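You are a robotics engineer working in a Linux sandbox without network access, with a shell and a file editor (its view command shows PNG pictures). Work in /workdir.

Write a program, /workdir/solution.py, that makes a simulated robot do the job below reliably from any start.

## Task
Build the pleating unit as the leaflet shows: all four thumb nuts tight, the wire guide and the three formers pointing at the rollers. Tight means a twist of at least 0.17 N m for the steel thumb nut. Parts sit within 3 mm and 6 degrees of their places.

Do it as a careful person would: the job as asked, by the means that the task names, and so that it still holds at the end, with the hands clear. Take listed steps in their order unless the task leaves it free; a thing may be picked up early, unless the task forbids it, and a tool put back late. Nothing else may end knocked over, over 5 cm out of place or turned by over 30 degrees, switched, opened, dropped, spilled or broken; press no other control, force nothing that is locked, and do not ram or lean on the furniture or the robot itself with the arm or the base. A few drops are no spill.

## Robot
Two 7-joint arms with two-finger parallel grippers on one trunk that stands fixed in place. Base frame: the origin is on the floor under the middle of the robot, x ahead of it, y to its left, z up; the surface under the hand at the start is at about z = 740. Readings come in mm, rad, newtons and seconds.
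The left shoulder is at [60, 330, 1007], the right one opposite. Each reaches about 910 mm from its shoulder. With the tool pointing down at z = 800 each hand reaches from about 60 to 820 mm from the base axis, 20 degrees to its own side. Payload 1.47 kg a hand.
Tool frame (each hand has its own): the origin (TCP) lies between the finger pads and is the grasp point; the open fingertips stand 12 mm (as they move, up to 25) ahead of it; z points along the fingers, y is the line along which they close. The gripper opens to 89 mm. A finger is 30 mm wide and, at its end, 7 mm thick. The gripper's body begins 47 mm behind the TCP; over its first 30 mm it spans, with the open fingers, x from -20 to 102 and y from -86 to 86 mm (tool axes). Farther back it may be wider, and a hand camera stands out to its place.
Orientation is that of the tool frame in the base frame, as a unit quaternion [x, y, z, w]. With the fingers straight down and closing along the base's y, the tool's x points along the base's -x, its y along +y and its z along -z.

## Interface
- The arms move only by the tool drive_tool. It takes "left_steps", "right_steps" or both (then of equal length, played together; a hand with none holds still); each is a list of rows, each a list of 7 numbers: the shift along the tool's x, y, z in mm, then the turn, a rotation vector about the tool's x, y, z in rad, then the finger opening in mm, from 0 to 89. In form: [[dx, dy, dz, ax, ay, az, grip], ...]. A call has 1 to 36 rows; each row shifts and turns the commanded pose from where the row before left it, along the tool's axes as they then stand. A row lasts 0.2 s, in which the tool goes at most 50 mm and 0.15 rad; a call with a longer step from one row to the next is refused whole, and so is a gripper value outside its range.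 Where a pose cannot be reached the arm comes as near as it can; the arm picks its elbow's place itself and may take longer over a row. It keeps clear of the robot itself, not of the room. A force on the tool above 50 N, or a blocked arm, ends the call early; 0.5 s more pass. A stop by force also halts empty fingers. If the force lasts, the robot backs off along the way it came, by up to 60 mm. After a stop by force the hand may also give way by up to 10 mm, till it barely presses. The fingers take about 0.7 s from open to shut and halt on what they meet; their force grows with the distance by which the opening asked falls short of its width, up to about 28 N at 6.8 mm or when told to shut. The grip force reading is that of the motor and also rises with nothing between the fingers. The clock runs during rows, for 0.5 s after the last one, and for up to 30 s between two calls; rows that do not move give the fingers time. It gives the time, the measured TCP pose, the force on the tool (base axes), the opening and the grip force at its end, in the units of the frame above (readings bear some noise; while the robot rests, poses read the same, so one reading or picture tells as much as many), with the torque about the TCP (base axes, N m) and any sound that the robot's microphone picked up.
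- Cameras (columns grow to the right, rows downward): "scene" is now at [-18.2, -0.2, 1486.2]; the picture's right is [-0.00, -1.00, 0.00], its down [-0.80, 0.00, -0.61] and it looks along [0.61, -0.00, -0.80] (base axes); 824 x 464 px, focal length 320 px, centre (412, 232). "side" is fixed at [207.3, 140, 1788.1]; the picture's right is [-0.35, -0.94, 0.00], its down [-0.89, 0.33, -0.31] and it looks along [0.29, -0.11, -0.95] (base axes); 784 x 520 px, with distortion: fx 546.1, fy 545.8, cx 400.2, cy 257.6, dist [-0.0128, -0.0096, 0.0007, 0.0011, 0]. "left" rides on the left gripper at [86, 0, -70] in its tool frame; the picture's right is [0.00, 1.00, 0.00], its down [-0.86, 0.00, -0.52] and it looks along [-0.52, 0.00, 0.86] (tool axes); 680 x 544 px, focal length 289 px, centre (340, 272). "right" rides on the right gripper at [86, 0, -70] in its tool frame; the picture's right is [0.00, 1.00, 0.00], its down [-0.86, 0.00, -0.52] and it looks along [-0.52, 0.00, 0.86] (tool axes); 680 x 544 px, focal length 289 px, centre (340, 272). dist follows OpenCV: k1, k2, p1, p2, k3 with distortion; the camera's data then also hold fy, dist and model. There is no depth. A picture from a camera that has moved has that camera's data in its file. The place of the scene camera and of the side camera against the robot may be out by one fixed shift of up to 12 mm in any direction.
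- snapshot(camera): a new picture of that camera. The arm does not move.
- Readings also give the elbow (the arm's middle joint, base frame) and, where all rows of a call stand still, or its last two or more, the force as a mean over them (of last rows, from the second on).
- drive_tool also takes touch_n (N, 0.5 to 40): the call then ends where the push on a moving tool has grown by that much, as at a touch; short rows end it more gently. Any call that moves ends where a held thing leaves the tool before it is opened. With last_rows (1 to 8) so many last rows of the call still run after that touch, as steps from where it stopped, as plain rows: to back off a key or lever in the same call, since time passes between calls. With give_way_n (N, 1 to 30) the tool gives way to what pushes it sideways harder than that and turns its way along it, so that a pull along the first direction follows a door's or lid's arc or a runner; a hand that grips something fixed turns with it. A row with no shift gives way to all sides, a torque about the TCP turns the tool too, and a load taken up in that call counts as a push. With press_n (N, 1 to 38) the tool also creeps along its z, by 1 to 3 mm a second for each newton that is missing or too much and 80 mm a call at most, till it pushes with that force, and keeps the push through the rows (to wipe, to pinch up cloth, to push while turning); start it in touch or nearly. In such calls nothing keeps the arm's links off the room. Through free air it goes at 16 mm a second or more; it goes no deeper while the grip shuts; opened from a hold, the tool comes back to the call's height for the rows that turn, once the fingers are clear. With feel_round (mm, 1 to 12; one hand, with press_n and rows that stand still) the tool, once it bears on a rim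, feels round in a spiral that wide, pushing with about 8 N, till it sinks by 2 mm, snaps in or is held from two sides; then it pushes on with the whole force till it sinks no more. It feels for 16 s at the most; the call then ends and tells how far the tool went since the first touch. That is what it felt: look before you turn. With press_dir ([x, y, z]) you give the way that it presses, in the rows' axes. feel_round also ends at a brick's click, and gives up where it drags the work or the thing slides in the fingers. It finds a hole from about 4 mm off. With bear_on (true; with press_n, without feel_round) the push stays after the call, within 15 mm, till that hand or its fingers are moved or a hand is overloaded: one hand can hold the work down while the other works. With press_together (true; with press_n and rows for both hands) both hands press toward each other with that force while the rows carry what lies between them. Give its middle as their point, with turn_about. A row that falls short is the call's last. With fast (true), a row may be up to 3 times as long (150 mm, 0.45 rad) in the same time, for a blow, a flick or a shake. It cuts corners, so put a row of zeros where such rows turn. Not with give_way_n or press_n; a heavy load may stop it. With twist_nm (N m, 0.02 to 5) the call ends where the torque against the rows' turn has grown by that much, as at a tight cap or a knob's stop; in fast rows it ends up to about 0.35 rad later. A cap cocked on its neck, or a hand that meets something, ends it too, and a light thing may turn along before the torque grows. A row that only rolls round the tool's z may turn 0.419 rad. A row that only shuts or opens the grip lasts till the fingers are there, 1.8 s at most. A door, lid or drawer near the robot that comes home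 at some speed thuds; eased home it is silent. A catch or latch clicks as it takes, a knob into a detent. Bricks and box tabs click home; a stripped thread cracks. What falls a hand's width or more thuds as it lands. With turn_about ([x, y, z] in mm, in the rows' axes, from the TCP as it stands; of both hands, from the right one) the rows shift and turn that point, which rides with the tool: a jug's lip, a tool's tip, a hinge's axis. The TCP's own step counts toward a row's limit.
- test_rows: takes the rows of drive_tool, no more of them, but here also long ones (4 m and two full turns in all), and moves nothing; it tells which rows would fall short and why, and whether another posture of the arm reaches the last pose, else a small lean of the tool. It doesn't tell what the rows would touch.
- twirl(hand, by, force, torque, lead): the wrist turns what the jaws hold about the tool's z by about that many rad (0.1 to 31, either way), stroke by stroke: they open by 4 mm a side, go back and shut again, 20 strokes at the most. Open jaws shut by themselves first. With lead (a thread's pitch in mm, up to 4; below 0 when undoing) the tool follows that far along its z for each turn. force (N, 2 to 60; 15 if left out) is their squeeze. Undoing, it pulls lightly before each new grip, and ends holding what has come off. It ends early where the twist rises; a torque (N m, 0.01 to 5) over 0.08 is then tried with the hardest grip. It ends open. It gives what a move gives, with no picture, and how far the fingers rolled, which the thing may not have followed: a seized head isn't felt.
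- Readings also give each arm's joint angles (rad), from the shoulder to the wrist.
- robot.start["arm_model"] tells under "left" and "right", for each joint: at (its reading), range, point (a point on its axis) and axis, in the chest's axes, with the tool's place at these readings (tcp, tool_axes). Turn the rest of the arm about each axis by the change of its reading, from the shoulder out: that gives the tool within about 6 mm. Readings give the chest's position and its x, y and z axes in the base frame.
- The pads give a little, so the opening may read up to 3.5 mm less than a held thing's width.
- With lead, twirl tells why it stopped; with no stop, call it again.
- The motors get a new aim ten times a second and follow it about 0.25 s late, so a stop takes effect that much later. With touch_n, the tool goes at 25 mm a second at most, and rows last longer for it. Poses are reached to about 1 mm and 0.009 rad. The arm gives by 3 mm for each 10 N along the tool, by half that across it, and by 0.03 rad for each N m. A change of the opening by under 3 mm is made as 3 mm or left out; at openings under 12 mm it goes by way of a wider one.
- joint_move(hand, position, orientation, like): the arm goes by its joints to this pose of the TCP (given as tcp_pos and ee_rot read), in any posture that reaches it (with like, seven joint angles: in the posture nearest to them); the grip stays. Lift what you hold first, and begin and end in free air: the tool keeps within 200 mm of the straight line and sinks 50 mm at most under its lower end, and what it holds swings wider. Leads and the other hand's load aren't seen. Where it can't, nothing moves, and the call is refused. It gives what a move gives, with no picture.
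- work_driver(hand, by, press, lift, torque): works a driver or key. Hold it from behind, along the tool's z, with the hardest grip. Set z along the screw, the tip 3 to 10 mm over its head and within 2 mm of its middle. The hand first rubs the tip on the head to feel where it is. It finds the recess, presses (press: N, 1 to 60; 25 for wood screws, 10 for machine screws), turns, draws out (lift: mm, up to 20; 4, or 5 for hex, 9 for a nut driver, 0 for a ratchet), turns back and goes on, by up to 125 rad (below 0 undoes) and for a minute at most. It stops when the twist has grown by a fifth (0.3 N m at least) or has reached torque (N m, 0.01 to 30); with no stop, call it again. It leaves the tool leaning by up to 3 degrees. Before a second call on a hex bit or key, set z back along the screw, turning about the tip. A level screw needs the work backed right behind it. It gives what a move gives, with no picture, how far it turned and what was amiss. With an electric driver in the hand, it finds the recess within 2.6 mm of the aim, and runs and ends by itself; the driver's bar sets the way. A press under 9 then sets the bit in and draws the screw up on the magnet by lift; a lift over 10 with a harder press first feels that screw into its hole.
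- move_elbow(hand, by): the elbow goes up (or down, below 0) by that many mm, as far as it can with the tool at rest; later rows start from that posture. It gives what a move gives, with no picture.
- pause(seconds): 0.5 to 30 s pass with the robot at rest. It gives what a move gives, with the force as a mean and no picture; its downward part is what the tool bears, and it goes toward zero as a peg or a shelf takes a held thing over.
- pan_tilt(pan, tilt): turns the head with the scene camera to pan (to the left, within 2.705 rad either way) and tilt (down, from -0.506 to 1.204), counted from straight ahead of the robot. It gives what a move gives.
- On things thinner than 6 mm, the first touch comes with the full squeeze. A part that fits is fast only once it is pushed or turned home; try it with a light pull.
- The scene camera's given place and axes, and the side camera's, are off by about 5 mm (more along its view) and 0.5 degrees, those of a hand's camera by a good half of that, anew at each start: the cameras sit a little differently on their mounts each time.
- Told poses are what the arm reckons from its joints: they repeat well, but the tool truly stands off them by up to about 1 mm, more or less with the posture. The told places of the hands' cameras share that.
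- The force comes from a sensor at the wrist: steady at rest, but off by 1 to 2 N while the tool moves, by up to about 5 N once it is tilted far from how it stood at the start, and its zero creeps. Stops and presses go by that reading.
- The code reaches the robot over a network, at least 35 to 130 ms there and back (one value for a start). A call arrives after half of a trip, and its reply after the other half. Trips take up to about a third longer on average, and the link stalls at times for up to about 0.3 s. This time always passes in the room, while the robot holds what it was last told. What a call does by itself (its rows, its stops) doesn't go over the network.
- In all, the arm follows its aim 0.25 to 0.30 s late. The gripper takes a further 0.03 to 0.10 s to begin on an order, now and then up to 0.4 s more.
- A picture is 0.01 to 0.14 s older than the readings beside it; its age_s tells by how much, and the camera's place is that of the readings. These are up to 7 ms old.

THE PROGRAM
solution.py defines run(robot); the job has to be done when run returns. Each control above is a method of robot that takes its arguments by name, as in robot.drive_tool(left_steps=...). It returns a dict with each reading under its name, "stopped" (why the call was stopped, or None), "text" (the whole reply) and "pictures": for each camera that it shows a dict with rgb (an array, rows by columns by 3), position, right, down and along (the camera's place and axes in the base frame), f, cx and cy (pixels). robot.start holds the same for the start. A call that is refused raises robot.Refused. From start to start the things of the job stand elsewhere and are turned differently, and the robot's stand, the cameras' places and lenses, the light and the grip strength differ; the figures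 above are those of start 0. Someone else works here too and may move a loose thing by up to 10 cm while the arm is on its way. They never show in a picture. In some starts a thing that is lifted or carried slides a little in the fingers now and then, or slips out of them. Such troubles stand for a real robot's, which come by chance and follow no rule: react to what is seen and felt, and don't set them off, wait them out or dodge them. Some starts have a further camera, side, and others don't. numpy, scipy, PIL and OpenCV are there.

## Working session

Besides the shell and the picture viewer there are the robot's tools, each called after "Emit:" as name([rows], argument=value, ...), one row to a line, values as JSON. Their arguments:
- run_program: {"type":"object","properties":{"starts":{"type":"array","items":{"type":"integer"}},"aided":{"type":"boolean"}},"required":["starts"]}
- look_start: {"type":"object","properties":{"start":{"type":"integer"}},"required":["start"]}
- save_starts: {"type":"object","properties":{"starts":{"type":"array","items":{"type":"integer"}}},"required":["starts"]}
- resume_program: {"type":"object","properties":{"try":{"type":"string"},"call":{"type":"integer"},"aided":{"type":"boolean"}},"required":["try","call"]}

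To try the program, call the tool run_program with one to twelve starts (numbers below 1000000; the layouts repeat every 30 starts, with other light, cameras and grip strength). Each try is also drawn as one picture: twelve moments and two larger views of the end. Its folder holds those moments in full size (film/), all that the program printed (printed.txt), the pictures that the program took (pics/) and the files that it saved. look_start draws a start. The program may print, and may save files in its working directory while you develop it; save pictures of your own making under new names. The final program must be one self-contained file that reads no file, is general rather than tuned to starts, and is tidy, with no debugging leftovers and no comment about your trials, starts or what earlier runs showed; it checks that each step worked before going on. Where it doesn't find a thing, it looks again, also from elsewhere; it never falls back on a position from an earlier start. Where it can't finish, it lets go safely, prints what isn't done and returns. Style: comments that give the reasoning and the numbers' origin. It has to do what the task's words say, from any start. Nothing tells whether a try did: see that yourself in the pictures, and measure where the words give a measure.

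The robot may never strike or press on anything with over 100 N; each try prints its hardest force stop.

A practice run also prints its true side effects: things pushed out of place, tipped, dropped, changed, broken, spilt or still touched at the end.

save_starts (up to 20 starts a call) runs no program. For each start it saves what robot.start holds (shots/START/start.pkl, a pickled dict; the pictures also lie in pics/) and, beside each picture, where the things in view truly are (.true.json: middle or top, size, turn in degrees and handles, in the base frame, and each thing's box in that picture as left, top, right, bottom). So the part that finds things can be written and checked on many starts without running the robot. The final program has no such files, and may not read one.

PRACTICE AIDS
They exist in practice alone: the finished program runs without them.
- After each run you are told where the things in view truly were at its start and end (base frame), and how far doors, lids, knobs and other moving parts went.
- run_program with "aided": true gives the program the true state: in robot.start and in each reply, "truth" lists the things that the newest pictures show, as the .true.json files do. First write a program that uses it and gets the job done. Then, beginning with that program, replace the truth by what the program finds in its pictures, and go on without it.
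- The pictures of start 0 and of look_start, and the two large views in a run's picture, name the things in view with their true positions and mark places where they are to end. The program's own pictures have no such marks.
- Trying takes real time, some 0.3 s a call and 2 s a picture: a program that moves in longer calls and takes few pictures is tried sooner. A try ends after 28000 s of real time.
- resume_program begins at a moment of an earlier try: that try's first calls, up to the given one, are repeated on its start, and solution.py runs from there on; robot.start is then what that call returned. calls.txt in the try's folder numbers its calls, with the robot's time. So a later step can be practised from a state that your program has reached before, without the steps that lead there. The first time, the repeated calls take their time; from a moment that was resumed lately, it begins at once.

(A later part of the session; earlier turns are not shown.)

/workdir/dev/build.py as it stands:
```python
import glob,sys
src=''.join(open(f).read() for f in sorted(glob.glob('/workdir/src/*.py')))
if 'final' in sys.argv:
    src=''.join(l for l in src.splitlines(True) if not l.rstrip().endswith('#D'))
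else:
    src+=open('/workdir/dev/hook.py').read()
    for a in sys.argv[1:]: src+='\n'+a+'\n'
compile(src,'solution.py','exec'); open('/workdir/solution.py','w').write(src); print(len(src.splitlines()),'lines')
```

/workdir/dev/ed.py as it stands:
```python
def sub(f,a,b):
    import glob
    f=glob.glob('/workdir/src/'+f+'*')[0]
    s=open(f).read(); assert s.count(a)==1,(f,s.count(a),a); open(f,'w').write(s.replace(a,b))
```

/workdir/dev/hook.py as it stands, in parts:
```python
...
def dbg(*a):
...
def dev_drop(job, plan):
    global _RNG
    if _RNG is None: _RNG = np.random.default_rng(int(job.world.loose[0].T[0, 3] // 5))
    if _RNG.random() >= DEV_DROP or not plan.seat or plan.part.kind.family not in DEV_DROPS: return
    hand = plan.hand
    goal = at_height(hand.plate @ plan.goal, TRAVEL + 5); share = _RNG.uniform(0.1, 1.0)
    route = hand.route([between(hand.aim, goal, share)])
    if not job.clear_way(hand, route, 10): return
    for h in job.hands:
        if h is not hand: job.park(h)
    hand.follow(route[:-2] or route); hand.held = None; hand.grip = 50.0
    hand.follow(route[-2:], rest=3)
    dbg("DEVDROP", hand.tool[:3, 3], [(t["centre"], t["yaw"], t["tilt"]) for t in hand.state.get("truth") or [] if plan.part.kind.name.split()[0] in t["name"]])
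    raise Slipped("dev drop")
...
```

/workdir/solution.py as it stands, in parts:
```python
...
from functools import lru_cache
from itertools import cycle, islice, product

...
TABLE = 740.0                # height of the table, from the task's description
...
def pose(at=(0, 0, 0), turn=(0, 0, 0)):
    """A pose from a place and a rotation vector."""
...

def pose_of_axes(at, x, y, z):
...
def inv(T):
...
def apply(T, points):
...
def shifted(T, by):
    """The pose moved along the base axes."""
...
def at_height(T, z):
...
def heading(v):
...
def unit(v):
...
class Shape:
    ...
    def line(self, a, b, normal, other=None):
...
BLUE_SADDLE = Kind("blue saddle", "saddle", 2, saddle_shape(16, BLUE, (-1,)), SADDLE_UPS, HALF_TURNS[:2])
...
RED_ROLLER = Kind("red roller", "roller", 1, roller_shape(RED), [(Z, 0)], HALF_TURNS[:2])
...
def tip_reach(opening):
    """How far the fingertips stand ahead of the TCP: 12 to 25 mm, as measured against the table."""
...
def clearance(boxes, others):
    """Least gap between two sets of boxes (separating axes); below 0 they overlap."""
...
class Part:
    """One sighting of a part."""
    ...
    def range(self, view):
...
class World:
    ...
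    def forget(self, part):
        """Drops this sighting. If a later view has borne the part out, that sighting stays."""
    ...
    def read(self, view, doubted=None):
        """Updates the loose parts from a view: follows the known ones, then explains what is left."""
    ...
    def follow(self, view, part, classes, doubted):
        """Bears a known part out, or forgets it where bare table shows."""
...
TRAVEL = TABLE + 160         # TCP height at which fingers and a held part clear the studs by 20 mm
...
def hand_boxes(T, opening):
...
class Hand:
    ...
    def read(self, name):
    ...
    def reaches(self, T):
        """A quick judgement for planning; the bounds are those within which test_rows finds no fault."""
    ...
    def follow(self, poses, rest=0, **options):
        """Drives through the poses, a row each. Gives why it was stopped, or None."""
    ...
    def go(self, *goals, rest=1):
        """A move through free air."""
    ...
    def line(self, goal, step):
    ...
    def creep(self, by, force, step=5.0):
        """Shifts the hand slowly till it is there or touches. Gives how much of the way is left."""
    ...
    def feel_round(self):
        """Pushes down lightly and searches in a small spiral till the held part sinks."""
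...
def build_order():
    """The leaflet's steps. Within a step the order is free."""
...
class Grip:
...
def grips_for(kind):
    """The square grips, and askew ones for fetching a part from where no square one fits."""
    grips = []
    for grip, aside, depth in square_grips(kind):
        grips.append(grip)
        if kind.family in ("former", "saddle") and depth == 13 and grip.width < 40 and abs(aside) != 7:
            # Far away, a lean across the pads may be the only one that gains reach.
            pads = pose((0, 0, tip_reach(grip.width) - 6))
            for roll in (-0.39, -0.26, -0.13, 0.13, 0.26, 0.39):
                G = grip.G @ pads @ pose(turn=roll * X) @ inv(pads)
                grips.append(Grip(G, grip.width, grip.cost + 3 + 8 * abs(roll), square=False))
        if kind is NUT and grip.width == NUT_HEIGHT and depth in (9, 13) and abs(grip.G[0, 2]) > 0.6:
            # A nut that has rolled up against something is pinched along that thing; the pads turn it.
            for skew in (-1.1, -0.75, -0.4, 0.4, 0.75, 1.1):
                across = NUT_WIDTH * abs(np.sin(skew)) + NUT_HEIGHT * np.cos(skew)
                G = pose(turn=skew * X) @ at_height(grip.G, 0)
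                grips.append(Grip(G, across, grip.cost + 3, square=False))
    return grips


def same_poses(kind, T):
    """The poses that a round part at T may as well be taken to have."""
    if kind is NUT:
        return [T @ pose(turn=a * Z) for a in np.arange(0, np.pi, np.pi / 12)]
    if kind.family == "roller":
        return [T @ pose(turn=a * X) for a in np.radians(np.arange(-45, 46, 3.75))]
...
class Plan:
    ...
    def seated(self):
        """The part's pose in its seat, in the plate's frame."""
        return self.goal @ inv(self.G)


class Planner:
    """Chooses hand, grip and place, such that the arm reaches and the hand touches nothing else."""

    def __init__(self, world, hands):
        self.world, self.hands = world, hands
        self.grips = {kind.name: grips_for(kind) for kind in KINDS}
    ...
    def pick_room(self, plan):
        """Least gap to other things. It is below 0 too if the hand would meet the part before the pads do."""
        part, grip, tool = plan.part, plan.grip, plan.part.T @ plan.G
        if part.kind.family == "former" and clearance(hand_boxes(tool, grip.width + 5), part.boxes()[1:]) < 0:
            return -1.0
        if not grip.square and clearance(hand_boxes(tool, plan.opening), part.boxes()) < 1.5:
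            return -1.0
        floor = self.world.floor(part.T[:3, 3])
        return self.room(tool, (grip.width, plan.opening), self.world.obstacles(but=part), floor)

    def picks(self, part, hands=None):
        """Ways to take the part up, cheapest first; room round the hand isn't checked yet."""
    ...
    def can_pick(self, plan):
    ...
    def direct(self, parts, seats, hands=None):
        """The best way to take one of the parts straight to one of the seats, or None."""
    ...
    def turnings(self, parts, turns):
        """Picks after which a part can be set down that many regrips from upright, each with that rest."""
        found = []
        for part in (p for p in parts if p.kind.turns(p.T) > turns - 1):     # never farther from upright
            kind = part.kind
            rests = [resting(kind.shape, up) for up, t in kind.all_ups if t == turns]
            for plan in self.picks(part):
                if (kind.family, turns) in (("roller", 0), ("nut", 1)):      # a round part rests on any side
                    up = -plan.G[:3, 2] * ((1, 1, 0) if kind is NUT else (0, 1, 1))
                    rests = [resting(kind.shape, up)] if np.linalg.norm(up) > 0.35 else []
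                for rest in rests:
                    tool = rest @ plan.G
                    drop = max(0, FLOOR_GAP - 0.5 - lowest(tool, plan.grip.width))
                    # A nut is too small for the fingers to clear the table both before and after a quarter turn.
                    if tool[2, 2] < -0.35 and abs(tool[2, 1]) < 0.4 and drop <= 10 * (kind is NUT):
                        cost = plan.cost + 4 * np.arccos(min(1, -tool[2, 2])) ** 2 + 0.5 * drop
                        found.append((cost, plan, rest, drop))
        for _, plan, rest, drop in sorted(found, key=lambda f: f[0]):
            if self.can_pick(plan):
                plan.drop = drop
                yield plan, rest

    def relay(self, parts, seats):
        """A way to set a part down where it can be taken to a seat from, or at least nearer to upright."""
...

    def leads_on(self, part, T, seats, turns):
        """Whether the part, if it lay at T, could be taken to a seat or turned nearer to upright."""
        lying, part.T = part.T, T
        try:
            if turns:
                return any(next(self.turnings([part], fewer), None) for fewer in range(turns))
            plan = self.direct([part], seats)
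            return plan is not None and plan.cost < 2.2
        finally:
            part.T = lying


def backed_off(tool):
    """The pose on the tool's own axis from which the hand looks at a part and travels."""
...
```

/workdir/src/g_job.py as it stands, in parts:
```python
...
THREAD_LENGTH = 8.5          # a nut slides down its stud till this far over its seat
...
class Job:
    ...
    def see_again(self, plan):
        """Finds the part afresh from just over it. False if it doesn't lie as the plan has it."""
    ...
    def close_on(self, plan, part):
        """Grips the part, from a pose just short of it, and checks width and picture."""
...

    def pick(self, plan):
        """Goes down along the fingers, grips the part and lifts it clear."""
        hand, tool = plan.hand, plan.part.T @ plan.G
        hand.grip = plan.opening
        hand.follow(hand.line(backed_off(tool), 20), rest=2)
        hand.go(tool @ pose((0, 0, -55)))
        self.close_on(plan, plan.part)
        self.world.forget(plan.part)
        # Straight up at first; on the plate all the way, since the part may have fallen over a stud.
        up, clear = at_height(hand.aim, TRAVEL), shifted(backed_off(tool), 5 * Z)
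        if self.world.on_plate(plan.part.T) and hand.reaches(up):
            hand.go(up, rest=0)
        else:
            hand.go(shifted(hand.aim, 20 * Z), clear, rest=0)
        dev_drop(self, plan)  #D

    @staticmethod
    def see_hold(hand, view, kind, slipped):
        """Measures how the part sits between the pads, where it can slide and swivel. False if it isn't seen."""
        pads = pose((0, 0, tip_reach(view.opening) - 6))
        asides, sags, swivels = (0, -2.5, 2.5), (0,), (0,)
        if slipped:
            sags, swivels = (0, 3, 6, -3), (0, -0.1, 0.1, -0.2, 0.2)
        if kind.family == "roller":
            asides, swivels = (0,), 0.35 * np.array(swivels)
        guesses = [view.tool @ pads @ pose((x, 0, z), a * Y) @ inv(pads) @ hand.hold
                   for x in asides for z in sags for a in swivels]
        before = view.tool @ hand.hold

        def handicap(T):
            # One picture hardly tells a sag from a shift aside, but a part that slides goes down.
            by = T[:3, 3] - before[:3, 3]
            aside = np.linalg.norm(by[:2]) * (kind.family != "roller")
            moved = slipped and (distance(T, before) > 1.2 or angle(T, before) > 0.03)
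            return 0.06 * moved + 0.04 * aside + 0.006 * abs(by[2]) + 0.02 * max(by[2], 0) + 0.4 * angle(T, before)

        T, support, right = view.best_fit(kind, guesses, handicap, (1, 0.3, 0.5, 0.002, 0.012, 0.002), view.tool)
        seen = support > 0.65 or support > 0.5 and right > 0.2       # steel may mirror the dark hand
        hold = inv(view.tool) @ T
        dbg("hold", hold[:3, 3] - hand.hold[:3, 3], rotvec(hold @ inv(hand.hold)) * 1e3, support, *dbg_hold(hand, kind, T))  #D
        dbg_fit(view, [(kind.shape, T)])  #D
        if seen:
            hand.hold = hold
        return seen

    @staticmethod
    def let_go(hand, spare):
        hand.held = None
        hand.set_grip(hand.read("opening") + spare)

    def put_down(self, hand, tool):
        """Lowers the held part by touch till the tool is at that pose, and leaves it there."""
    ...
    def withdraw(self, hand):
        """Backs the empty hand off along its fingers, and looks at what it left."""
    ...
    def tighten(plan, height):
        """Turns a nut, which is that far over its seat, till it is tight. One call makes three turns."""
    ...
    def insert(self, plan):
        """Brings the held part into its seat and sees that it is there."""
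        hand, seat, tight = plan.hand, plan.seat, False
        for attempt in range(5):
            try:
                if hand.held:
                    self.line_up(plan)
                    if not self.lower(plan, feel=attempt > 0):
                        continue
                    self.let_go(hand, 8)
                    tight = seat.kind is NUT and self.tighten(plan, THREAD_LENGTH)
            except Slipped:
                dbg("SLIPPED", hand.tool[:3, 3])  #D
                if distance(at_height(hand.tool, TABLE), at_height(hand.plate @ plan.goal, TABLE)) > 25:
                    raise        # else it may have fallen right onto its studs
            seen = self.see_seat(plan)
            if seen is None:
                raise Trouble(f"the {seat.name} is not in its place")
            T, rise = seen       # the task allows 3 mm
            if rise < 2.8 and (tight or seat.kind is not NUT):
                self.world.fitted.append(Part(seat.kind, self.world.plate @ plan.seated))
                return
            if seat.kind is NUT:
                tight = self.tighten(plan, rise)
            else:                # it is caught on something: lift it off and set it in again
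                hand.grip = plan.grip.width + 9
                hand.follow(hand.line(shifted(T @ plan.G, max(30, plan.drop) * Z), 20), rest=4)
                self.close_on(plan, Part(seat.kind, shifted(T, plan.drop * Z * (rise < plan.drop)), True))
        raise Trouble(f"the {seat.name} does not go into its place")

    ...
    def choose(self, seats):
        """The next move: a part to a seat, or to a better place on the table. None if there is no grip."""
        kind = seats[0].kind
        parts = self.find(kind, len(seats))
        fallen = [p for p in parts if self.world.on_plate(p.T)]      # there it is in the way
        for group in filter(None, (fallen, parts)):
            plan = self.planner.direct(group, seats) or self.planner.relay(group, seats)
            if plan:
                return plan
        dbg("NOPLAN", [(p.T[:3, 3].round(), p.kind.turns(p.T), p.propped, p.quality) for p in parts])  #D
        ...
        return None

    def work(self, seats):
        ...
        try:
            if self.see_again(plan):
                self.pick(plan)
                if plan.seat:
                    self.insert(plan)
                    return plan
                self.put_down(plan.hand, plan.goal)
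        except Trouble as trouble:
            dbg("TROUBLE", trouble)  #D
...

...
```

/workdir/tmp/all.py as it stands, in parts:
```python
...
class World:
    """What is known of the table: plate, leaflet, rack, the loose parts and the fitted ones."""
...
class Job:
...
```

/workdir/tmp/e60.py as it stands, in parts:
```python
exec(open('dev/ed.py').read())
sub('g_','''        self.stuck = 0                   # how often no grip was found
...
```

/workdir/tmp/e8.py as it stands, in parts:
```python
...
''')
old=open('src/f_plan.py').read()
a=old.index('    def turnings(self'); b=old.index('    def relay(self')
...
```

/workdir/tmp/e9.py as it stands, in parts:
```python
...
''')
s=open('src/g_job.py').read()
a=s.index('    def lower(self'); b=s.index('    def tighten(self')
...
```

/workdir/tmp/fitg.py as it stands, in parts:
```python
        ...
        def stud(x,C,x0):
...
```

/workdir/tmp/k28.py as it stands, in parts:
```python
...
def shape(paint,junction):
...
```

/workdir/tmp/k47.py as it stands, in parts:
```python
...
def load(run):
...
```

```bash
cd /workdir && cp -r src /tmp/src_bak_run025 && cp solution.py /tmp/solution_run025.py && cat > tmp/e61.py <<'E'
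exec(open('dev/ed.py').read())
sub('a_','from itertools import cycle, islice, product','from itertools import cycle, islice, product, takewhile')
sub('f_','''                grips.append(Grip(G, across, grip.cost + 3, square=False))
    return grips
''','''                grips.append(Grip(G, across, grip.cost + 3, square=False))
    if kind.family == "roller":
        # Its shoulders are 16 mm thick, so there the hand can lean 15 degrees more and reach 50 mm farther.
        # The fingers stay 3 mm off the body's end, and the camera is on the outer side, to see all of it.
        for end in (-1, 1):
            G = pose_of_axes((103 * end, 0, tip_reach(16) - 4), end * X, -end * Y, -Z)
            grips.append(Grip(G, 16.0, 5, square=False))
    return grips
''')
sub('f_','''        return self.goal @ inv(self.G)

''','''        return self.goal @ inv(self.G)

    @property
    def drags(self):
        """A roller that is held by its end can only be slid over the table."""
        return self.part.kind.family == "roller" and not self.grip.square

''')
sub('f_','''        if not grip.square and clearance(hand_boxes(tool, plan.opening), part.boxes()) < 1.5:
            return -1.0
''','''        own = part.kind.shape.boxes(tool @ inv(grip.G))      # a round part's boxes are turned to suit the grip
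        if not grip.square and clearance(hand_boxes(tool, plan.opening), own) < 1.5:
            return -1.0
''')
sub('f_','''            for plan in self.picks(part):
                if (kind.family, turns)''','''            for plan in (p for p in self.picks(part) if not p.drags):
                if (kind.family, turns)''')
sub('f_','''    def leads_on(self''','''    def drag(self, parts):
        """A way to slide a roller nearer that has rolled too far out to be lifted, or up against something."""
        rollers = [p for p in parts if p.kind.family == "roller" and p.T[2, 3] < TABLE + 18]     # on the bare table
        for plan in (p for part in rollers for p in self.picks(part) if p.drags and self.can_pick(p)):
            tool, obstacles = plan.part.T @ plan.G, self.world.obstacles(but=plan.part)
            boxes = hand_boxes(tool, plan.opening) + plan.part.boxes()
            needed = min(10, clearance(boxes, obstacles))

            def free(by):
                moved = [(shifted(B, by), half) for B, half in boxes]
                return clearance(moved, obstacles) >= needed and plan.hand.reaches(shifted(tool, by))

            inward = unit((plan.hand.shoulder - tool[:3, 3]) * (1, 1, 0))
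            for turn in (0, 0.5, -0.5, 1, -1):
                way = list(takewhile(free, np.outer(np.arange(10, 101, 10), apply(pose(turn=turn * Z), inward))))
                if len(way) >= 3:
                    plan.goal = shifted(tool, way[-1])
                    return plan
        return None

    def leads_on(self''')
sub('g_','''    def pick(self, plan):
        """Goes down along the fingers, grips the part and lifts it clear."""
        hand, tool = plan.hand, plan.part.T @ plan.G
        hand.grip = plan.opening
        hand.follow(hand.line(backed_off(tool), 20), rest=2)
        hand.go(tool @ pose((0, 0, -55)))
        self.close_on(plan, plan.part)
        self.world.forget(plan.part)
        # Straight up at first; on the plate all the way, since the part may have fallen over a stud.
        up, clear = at_height(hand.aim, TRAVEL), shifted(backed_off(tool), 5 * Z)
''','''    def take_hold(self, plan):
        """Goes down along the fingers and grips the part."""
        hand, tool = plan.hand, plan.part.T @ plan.G
        hand.grip = plan.opening
        hand.follow(hand.line(backed_off(tool), 20), rest=2)
        hand.go(tool @ pose((0, 0, -55)))
        self.close_on(plan, plan.part)
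        self.world.forget(plan.part)

    def drag(self, plan):
        """Slides the held roller over the table, which takes under 5 N unless it meets something."""
        hand = plan.hand
        hand.creep((plan.goal - hand.aim)[:3, 3] * (1, 1, 0), 10)
        self.let_go(hand, plan.opening - plan.grip.width)
        hand.follow([hand.aim], rest=3)
        self.withdraw(hand)

    def lift(self, plan):
        """Straight up at first; on the plate all the way, since the part may have fallen over a stud."""
        hand = plan.hand
        up, clear = at_height(hand.aim, TRAVEL), shifted(backed_off(plan.part.T @ plan.G), 5 * Z)
''')
sub('g_','''            plan = self.planner.direct(group, seats) or self.planner.relay(group, seats)
''','''            plan = self.planner.direct(group, seats) or self.planner.relay(group, seats) or self.planner.drag(group)
''')
sub('g_','''            if self.see_again(plan):
                self.pick(plan)
                if plan.seat:
                    self.insert(plan)
                    return plan
                self.put_down(plan.hand, plan.goal)
''','''            if not self.see_again(plan):
                return None
            self.take_hold(plan)
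            if plan.drags:
                return self.drag(plan)
            self.lift(plan)
            if plan.seat:
                self.insert(plan)
                return plan
            self.put_down(plan.hand, plan.goal)
''')
a=open('src/g_job.py').read()
i=a.index('    @staticmethod\n    def lower('); j=a.index('    @staticmethod\n    def tighten(')
a=a[:i]+'''    @staticmethod
    def lower(plan, retry):
        """Lowers the lined-up part onto its studs or peg. False if it is caught on the way."""
        hand, seat, family = plan.hand, plan.seat, plan.seat.kind.family
        end = THREAD_LENGTH if family == "nut" else plan.drop

        def height():
            return (hand.tool @ hand.hold - plan.plate @ plan.seated)[2, 3]

        def down(level, force, step):
            if height() > level + 1.5:
                hand.creep((level - height()) * Z, force, step)
                dbg("   down to", level, "height", height(), hand.read("wrist_force"), hand.read("torque"))  #D
            return height() < max(level, end) + (5 if family == "saddle" and level <= end else 2.5)

        # Slowly past the top of the stud or peg, briskly along it, slowly onto the seat.
        entered = down(seat.entry - 6, 5, 1)
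        if not entered and retry and family != "roller":
            hand.feel_round()
            dbg("   felt", height())  #D
            entered = down(seat.entry - 6, 5, 1)
        if not entered:
            return False
        home = down(end + 7, 10, 5) and down(end if plan.drop else end - 2, 6, 1)
        # Down here, feeling round would drag the plate along. A saddle may slide the rest of the way by itself.
        return home or retry and family == "saddle"

'''+a[j:]
a=a.replace("self.lower(plan, feel=attempt > 0)","self.lower(plan, retry=attempt > 0)")
open('src/g_job.py','w').write(a)
E
python tmp/e61.py && python dev/build.py final && awk 'length>120{print FILENAME": "FNR": "length}' solution.py
cat > tmp/k54.py <<'E'
import sys
argv=sys.argv; sys.argv=argv[:1]
exec(open('tmp/k47.py').read())
job,W=load('024_start123'); job.steps=build_order()
W.fitted=[Part(s.kind,W.plate@s.T) for st in job.steps[:3] for s in st]
W.loose=[p for p in W.loose if p.kind.family in('former','nut') or p.kind is BLUE_SADDLE]
seats=job.steps[3]; P=job.planner
def test(T):
    part=Part(RED_ROLLER,T); W.loose.append(part); out=[]
    for k in range(3):
        p=P.direct([part],seats)
        if p: out.append('direct'); break
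        p=next(P.turnings([part],0),None)
        if p: out.append('relay'); break
        p=P.drag([part])
        if not p: out.append('NONE'); break
        tool=part.T@p.G; by=(p.goal-tool)[:3,3]
        out.append(f'drag {np.linalg.norm(by):.0f} lean {np.degrees(np.arccos(-tool[2,2])):.0f} open {p.opening}'); part.T=shifted(part.T,by)
    W.loose.pop(); return out
print('real',test(pose((869,528,756),np.radians(-69)*Z)))
sh=job.hands[0].shoulder
for R in (780,810,840,870,900):
    for yaw in (-90,-76,-55,-30):
        t=time.time(); at=sh*(1,1,0)+R*np.array([np.cos(.24),np.sin(.24),0])+756*Z
        print(R,yaw,test(pose(at,np.radians(yaw)*Z)),round(time.time()-t,1))
L=W.leaflet; a=heading(L[:3,1])
for y in (0,150,220): print('leaflet',y,test(pose(apply(L,(0,y,0))*(1,1,0)+(-9.5,0,756),a*Z)))
for y in (0,100): print('plate edge',y,test(W.plate@pose((-77.2-16,y,16),np.pi/2*Z)))
print('plate end',test(W.plate@pose((0,129.7+16,16))))
E
python tmp/k54.py
```

```text
2132 lines
real ['drag 70 lean 30 open 27.0', 'direct']
780 -90 ['relay'] 0.1
780 -76 ['relay'] 0.1
780 -55 ['relay'] 0.1
780 -30 ['direct'] 0.0
810 -90 ['relay'] 0.1
810 -76 ['relay'] 0.1
810 -55 ['relay'] 0.1
810 -30 ['relay'] 0.1
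840 -90 ['NONE'] 0.1
840 -76 ['drag 30 lean 34 open 23.0', 'drag 60 lean 30 open 27.0', 'relay'] 0.3
840 -55 ['drag 80 lean 26 open 34.0', 'relay'] 0.4
840 -30 ['relay'] 0.1
870 -90 ['NONE'] 0.1
870 -76 ['NONE'] 0.1
870 -55 ['drag 100 lean 34 open 23.0', 'relay'] 0.2
870 -30 ['drag 30 lean 26 open 34.0', 'relay'] 0.2
900 -90 ['NONE'] 0.1
900 -76 ['NONE'] 0.1
900 -55 ['NONE'] 0.1
900 -30 ['NONE'] 0.1
leaflet 0 ['drag 70 lean 23 open 23.0', 'NONE']
leaflet 150 ['drag 60 lean 0 open 34.0', 'NONE']
leaflet 220 ['relay']
plate edge 0 ['relay']
plate edge 100 ['relay']
plate end ['drag 30 lean 0 open 34.0', 'direct']
```

```bash
cd /workdir && cat > tmp/e62.py <<'E'
exec(open('dev/ed.py').read())
a=open('src/f_plan.py').read()
i=a.index('    def drag(self, parts)'); j=a.index('    def leads_on(')
a=a[:i]+'''    def drag(self, parts):
        """A way to slide a roller nearer that has rolled too far out to be lifted, or up against something."""
        rollers = [p for p in parts if p.kind.family == "roller" and p.T[2, 3] < TABLE + 18]     # on the bare table
        for plan in (p for part in rollers for p in self.picks(part) if p.drags and self.can_pick(p)):
            part, tool = plan.part, plan.part.T @ plan.G
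            inward = unit((plan.hand.shoulder - tool[:3, 3]) * (1, 1, 0))
            ways = [self.free_way(plan, apply(pose(turn=turn * Z), inward)) for turn in (0, 0.6, -0.6, 1.2, -1.2)]
            for way in ways:
                # Best is the middle of the stretch where it can be lifted; failing that, any gain will do.
                good = [by for by in way if self.leads_on(part, shifted(part.T, by), seats=None, turns=1)]
                if good:
                    plan.goal = shifted(tool, good[len(good) // 2])
                    return plan
            steps = [by for way in ways for by in way if by @ inward > 15]
            if steps:
                plan.goal = shifted(tool, max(steps, key=lambda by: by @ inward))
                return plan
        return None

    def free_way(self, plan, direction):
        """The shifts, 10 mm apart, by which hand and part can slide that way and keep 6 mm or the gap they have."""
        tool, obstacles = plan.part.T @ plan.G, self.world.obstacles(but=plan.part)
        groups = (hand_boxes(tool, plan.opening), plan.part.boxes())
        needed = [min(6, clearance(boxes, obstacles)) for boxes in groups]

        def free(by):
            gaps = [clearance([(shifted(B, by), half) for B, half in boxes], obstacles) for boxes in groups]
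            return np.all(np.greater_equal(gaps, needed)) and plan.hand.reaches(shifted(tool, by))

        return list(takewhile(free, np.outer(np.arange(10, 141, 10), direction)))

'''+a[j:]
open('src/f_plan.py','w').write(a)
E
python tmp/e62.py && python tmp/k54.py
```

```text
real ['drag 50 lean 30 open 27.0', 'relay']
780 -90 ['relay'] 0.1
780 -76 ['relay'] 0.1
780 -55 ['relay'] 0.1
780 -30 ['direct'] 0.0
810 -90 ['relay'] 0.1
810 -76 ['relay'] 0.1
810 -55 ['relay'] 0.1
810 -30 ['relay'] 0.1
840 -90 ['drag 70 lean 30 open 27.0', 'relay'] 0.5
840 -76 ['drag 30 lean 34 open 23.0', 'relay'] 0.3
840 -55 ['drag 40 lean 26 open 34.0', 'relay'] 0.5
840 -30 ['relay'] 0.1
870 -90 ['NONE'] 0.1
870 -76 ['NONE'] 0.1
870 -55 ['drag 100 lean 34 open 23.0', 'relay'] 1.2
870 -30 ['drag 30 lean 26 open 34.0', 'relay'] 0.3
900 -90 ['NONE'] 0.1
900 -76 ['NONE'] 0.1
900 -55 ['NONE'] 0.1
900 -30 ['NONE'] 0.1
leaflet 0 ['drag 30 lean 23 open 23.0', 'direct']
leaflet 150 ['drag 30 lean 0 open 34.0', 'direct']
leaflet 220 ['relay']
plate edge 0 ['relay']
plate edge 100 ['relay']
plate end ['drag 20 lean 0 open 34.0', 'direct']
```

```bash
cd /workdir && cat >> dev/hook.py <<'E'
DEV_DONE = 0
DEV_STEPS = 99
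_wi, _ji = World.__init__, Job.__init__
def _winit(s, plate, leaflet):
    _wi(s, plate, leaflet); s.fitted = [Part(q.kind, plate @ q.T) for st in build_order()[:DEV_DONE] for q in st]
def _jinit(s, robot):
    _ji(s, robot); s.steps = s.steps[DEV_DONE:DEV_STEPS]
World.__init__, Job.__init__ = _winit, _jinit
E
python dev/build.py "DEV_DONE=3" "DEV_STEPS=5"
```

```text
2259 lines
```

Emit:
resume_program(try="025_start213", call=180, aided=true)

```text
start 213: the program ran to its end; ended at 477 s after 131 calls; force stops 0; side effects: none; picture: runs/026_start213/film.png
truly, at the start (base frame, mm): gold saddle middle [594.0, 379.0, 751.0], turned -23.0 degrees; gold saddle middle [629.0, -291.0, 751.0], turned 98.0 degrees; bare metal roller middle [680.0, 457.0, 764.0], turned -78.0 degrees; black saddle middle [493.0, 445.0, 756.0], turned -140.0 degrees; black saddle middle [369.0, 27.0, 756.0], turned 47.0 degrees; red rubber roller middle [746.0, 471.0, 764.0], turned -78.0 degrees; blue saddle middle [441.0, 233.0, 748.0], turned -5.0 degrees; blue saddle middle [432.0, -77.0, 748.0], turned -114.0 degrees; orange wire guide middle [698.0, -171.0, 761.0], turned -88.0 degrees; yellow pleat former middle [610.0, -100.0, 758.0], turned 80.0 degrees; green pleat former middle [586.0, -161.0, 756.0], turned -75.0 degrees; purple pleat former middle [695.0, -102.0, 755.0], turned -107.0 degrees; steel thumb nut middle [487.0, 32.0, 747.0], turned 21.0 degrees; steel thumb nut middle [604.0, -43.0, 747.0], turned -54.0 degrees; steel thumb nut middle [523.0, -49.0, 747.0], turned 162.0 degrees; steel thumb nut middle [497.0, -211.0, 747.0], turned -179.0 degrees
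truly, at the end (base frame, mm): gold saddle middle [638.0, 262.0, 765.0], turned -90.0 degrees; gold saddle middle [638.0, 38.0, 765.0], turned 89.0 degrees; bare metal roller middle [638.0, 149.0, 775.0], turned -90.0 degrees; black saddle middle [639.0, 38.0, 792.0], turned -90.0 degrees; black saddle middle [639.0, 262.0, 792.0], turned 90.0 degrees; red rubber roller middle [639.0, 151.0, 808.0], turned -90.0 degrees; blue saddle middle [639.0, 37.0, 816.0], turned 90.0 degrees; blue saddle middle [639.0, 261.0, 816.0], turned -90.0 degrees; orange wire guide middle [698.0, -171.0, 761.0], turned -88.0 degrees; yellow pleat former middle [610.0, -100.0, 758.0], turned 80.0 degrees; green pleat former middle [586.0, -161.0, 756.0], turned -75.0 degrees; purple pleat former middle [695.0, -102.0, 755.0], turned -107.0 degrees; steel thumb nut middle [487.0, 32.0, 747.0], turned 21.0 degrees; steel thumb nut middle [604.0, -43.0, 747.0], turned -54.0 degrees; steel thumb nut middle [523.0, -49.0, 747.0], turned 162.0 degrees; steel thumb nut middle [497.0, -211.0, 747.0], turned -179.0 degrees
```

```bash
cd /workdir && cut -c1-190 runs/026_start213/log.txt | head -42
```

```text
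[29 t=316] calibrated right [ 1.41 -0.05  0.45] [-0.23 -2.81 -2.84] [602.73 150.  ] 2.07 0.08
[44 t=337] calibrated left [ 3.47 -2.25  6.2 ] [-1.32  4.34  0.14] [602.76 150.21] 1.12 0.18
[44 t=337] plate [602.75 150.11] leaflet [767.89  60.37] rack None n 11
[44 t=337] PLAN red roller [869. 529. 756.] turns 0.0 q 0.9 left w 16.0 open 34.0 lean 26.25 G [103.    0.   21.1] cost 6.91 -> [749. 593. 775.] drop 0.0
[47 t=353]    again [-0.31 -0.41  0.  ] 0.0 0.91 False True
[52 t=360] gripped red roller 16.0 16.0 [ 0.35 -0.37 -0.04] [0.0, -0.2, -0.4]
[58 t=370] PLAN red roller [799. 503. 756.] turns 0.0 q 0.88 left w 32.0 open 50.0 lean 11.25 G [ 0.   0.  15.7] cost 1.79 -> red roller drop 0
[62 t=381]    again [ 0.34 -1.43  0.  ] 0.0 0.89 False True
[67 t=389] gripped red roller 31.7 32.0 [-0.26 -0.1   0.12] [0.4, -0.3, -0.1]
[68 t=389]    fit 0.99 0.98
[68 t=389] hold [ 0.6  -0.06  0.82] [-0.04 -2.37  0.62] 0.99 | est-true [ 0.13 -0.22 -0.4 ] yaw -67.0 tilt 66
[72 t=394]    fit 0.91 0.98
[72 t=394] hold [-0.05 -0.05  1.13] [-0.05 -4.09 -0.45] 0.91 | est-true [-0.07 -0.23  0.94] yaw -90.0 tilt 55
[72 t=394] plate [0.12 0.02] -0.13 0.82
[73 t=396] settled [ 0.2   0.06 42.84] [2.22 1.52 1.66]
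[74 t=399]    down to 32.2 height 30.84 [0.4, -0.2, -3.0] [0.04, 0.03, 0.0]
[75 t=401]    down to 7 height 7.04 [0.5, -0.1, -3.2] [0.03, 0.05, -0.01]
[76 t=404]    down to -2 height 1.24 [0.7, -0.3, -2.2] [0.14, 0.07, -0.01]
[81 t=407] plate [ 0.25 -0.15] -0.4 0.9
[81 t=407]    fit 0.87 0.99
[81 t=407] seat red roller [ 0.91 -0.11  0.67] 1.12 0.87 | est-true [ 0.42 -1.03  0.47] yaw -90.0 tilt 55
[81 t=407] PLAN blue saddle [434. -77. 748.] turns 0.0 q 0.93 left w 16.0 open 34.0 lean 0.0 G [ 0.   0.  20.1] cost 0.91 -> left blue saddle drop 8
[84 t=412]    again [-1.07 -0.42  0.  ] 0.0 0.94 False True
[89 t=418] gripped blue saddle 16.0 16.0 [-0.14  0.03  0.  ] [0.6, -0.5, 0.1]
[90 t=418]    fit 0.98 0.6
[90 t=418] hold [-0.48 -0.11  0.08] [ 0.02  4.11 -1.17] 0.98 | est-true [ 0.18  0.14 -0.18] yaw -114.0 tilt 0
[94 t=424]    fit 0.97 0.92
[94 t=424] hold [0.01 0.01 0.03] [-0.01  0.55 -0.64] 0.97 | est-true [ 0.6   0.39 -0.01] yaw -90.0 tilt 0
[94 t=424] plate [0.44 0.32] -0.52 0.97
[97 t=429] settled [-0.34 -0.05 37.59] [ 0.02 -4.66  7.2 ]
[98 t=432]    down to 27.2 height 27.89 [0.6, -0.3, -0.3] [0.04, 0.06, -0.01]
[99 t=433]    down to 15 height 14.59 [0.6, -0.2, -0.1] [0.04, 0.07, 0.0]
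[100 t=435]    down to 8 height 8.79 [0.6, -0.3, -0.4] [0.05, 0.06, 0.0]
[105 t=439] plate [0.58 0.13] -0.14 0.95
[105 t=439]    fit 0.99 0.78
[105 t=439] seat left blue saddle [ 0.36 -0.69  0.28] 0.49 0.99 | est-true [0.09 0.68 0.08] yaw -90.0 tilt 0
[105 t=439] PLAN blue saddle [442. 233. 748.] turns 0.0 q 0.93 left w 16.0 open 34.0 lean 0.0 G [ 0.   0.  20.1] cost 1.06 -> right blue saddle drop 8
[108 t=444]    again [-0.53  0.15  0.  ] 0.0 0.94 False True
[113 t=451] gripped blue saddle 16.0 16.0 [-0.33 -0.07  0.5 ] [0.3, -0.3, 0.4]
[114 t=451]    fit 0.92 0.91
[114 t=451] hold [ 0.35 -0.06  0.36] [-0.01  1.63  0.11] 0.92 | est-true [ 0.12 -0.34 -0.46] yaw -5.0 tilt 0
[118 t=458]    fit 0.93 0.79
```

```bash
cd /workdir && sed -i 's/share = _RNG.uniform(0.1, 1.0)/share = max(0.0, _RNG.uniform(DEV_SHARE, 1.0))/' dev/hook.py && echo "DEV_SHARE = 0.1" >> dev/hook.py && python dev/build.py "DEV_STEPS=4" "DEV_DROP=0.6" "DEV_DROPS=('roller',)" "DEV_SHARE=-0.5"; cat tmp/sm.sh
```

```text
2264 lines
for d in runs/$1_start*; do echo "== $d plans $(grep -c ' PLAN' $d/log.txt) twirls $(grep -c '\] twirl' $d/log.txt)"; grep -E "TROUB|UNMAN|REFUSED|NOPLAN|felt|SLIPPED|Error" $d/log.txt | sed -E 's/^\[[0-9]+ t=[0-9]+\] //; s/\[.*//; s/-?[0-9.]+/#/g' | sort | uniq -c | sort -rn | cut -c1-140; done
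```

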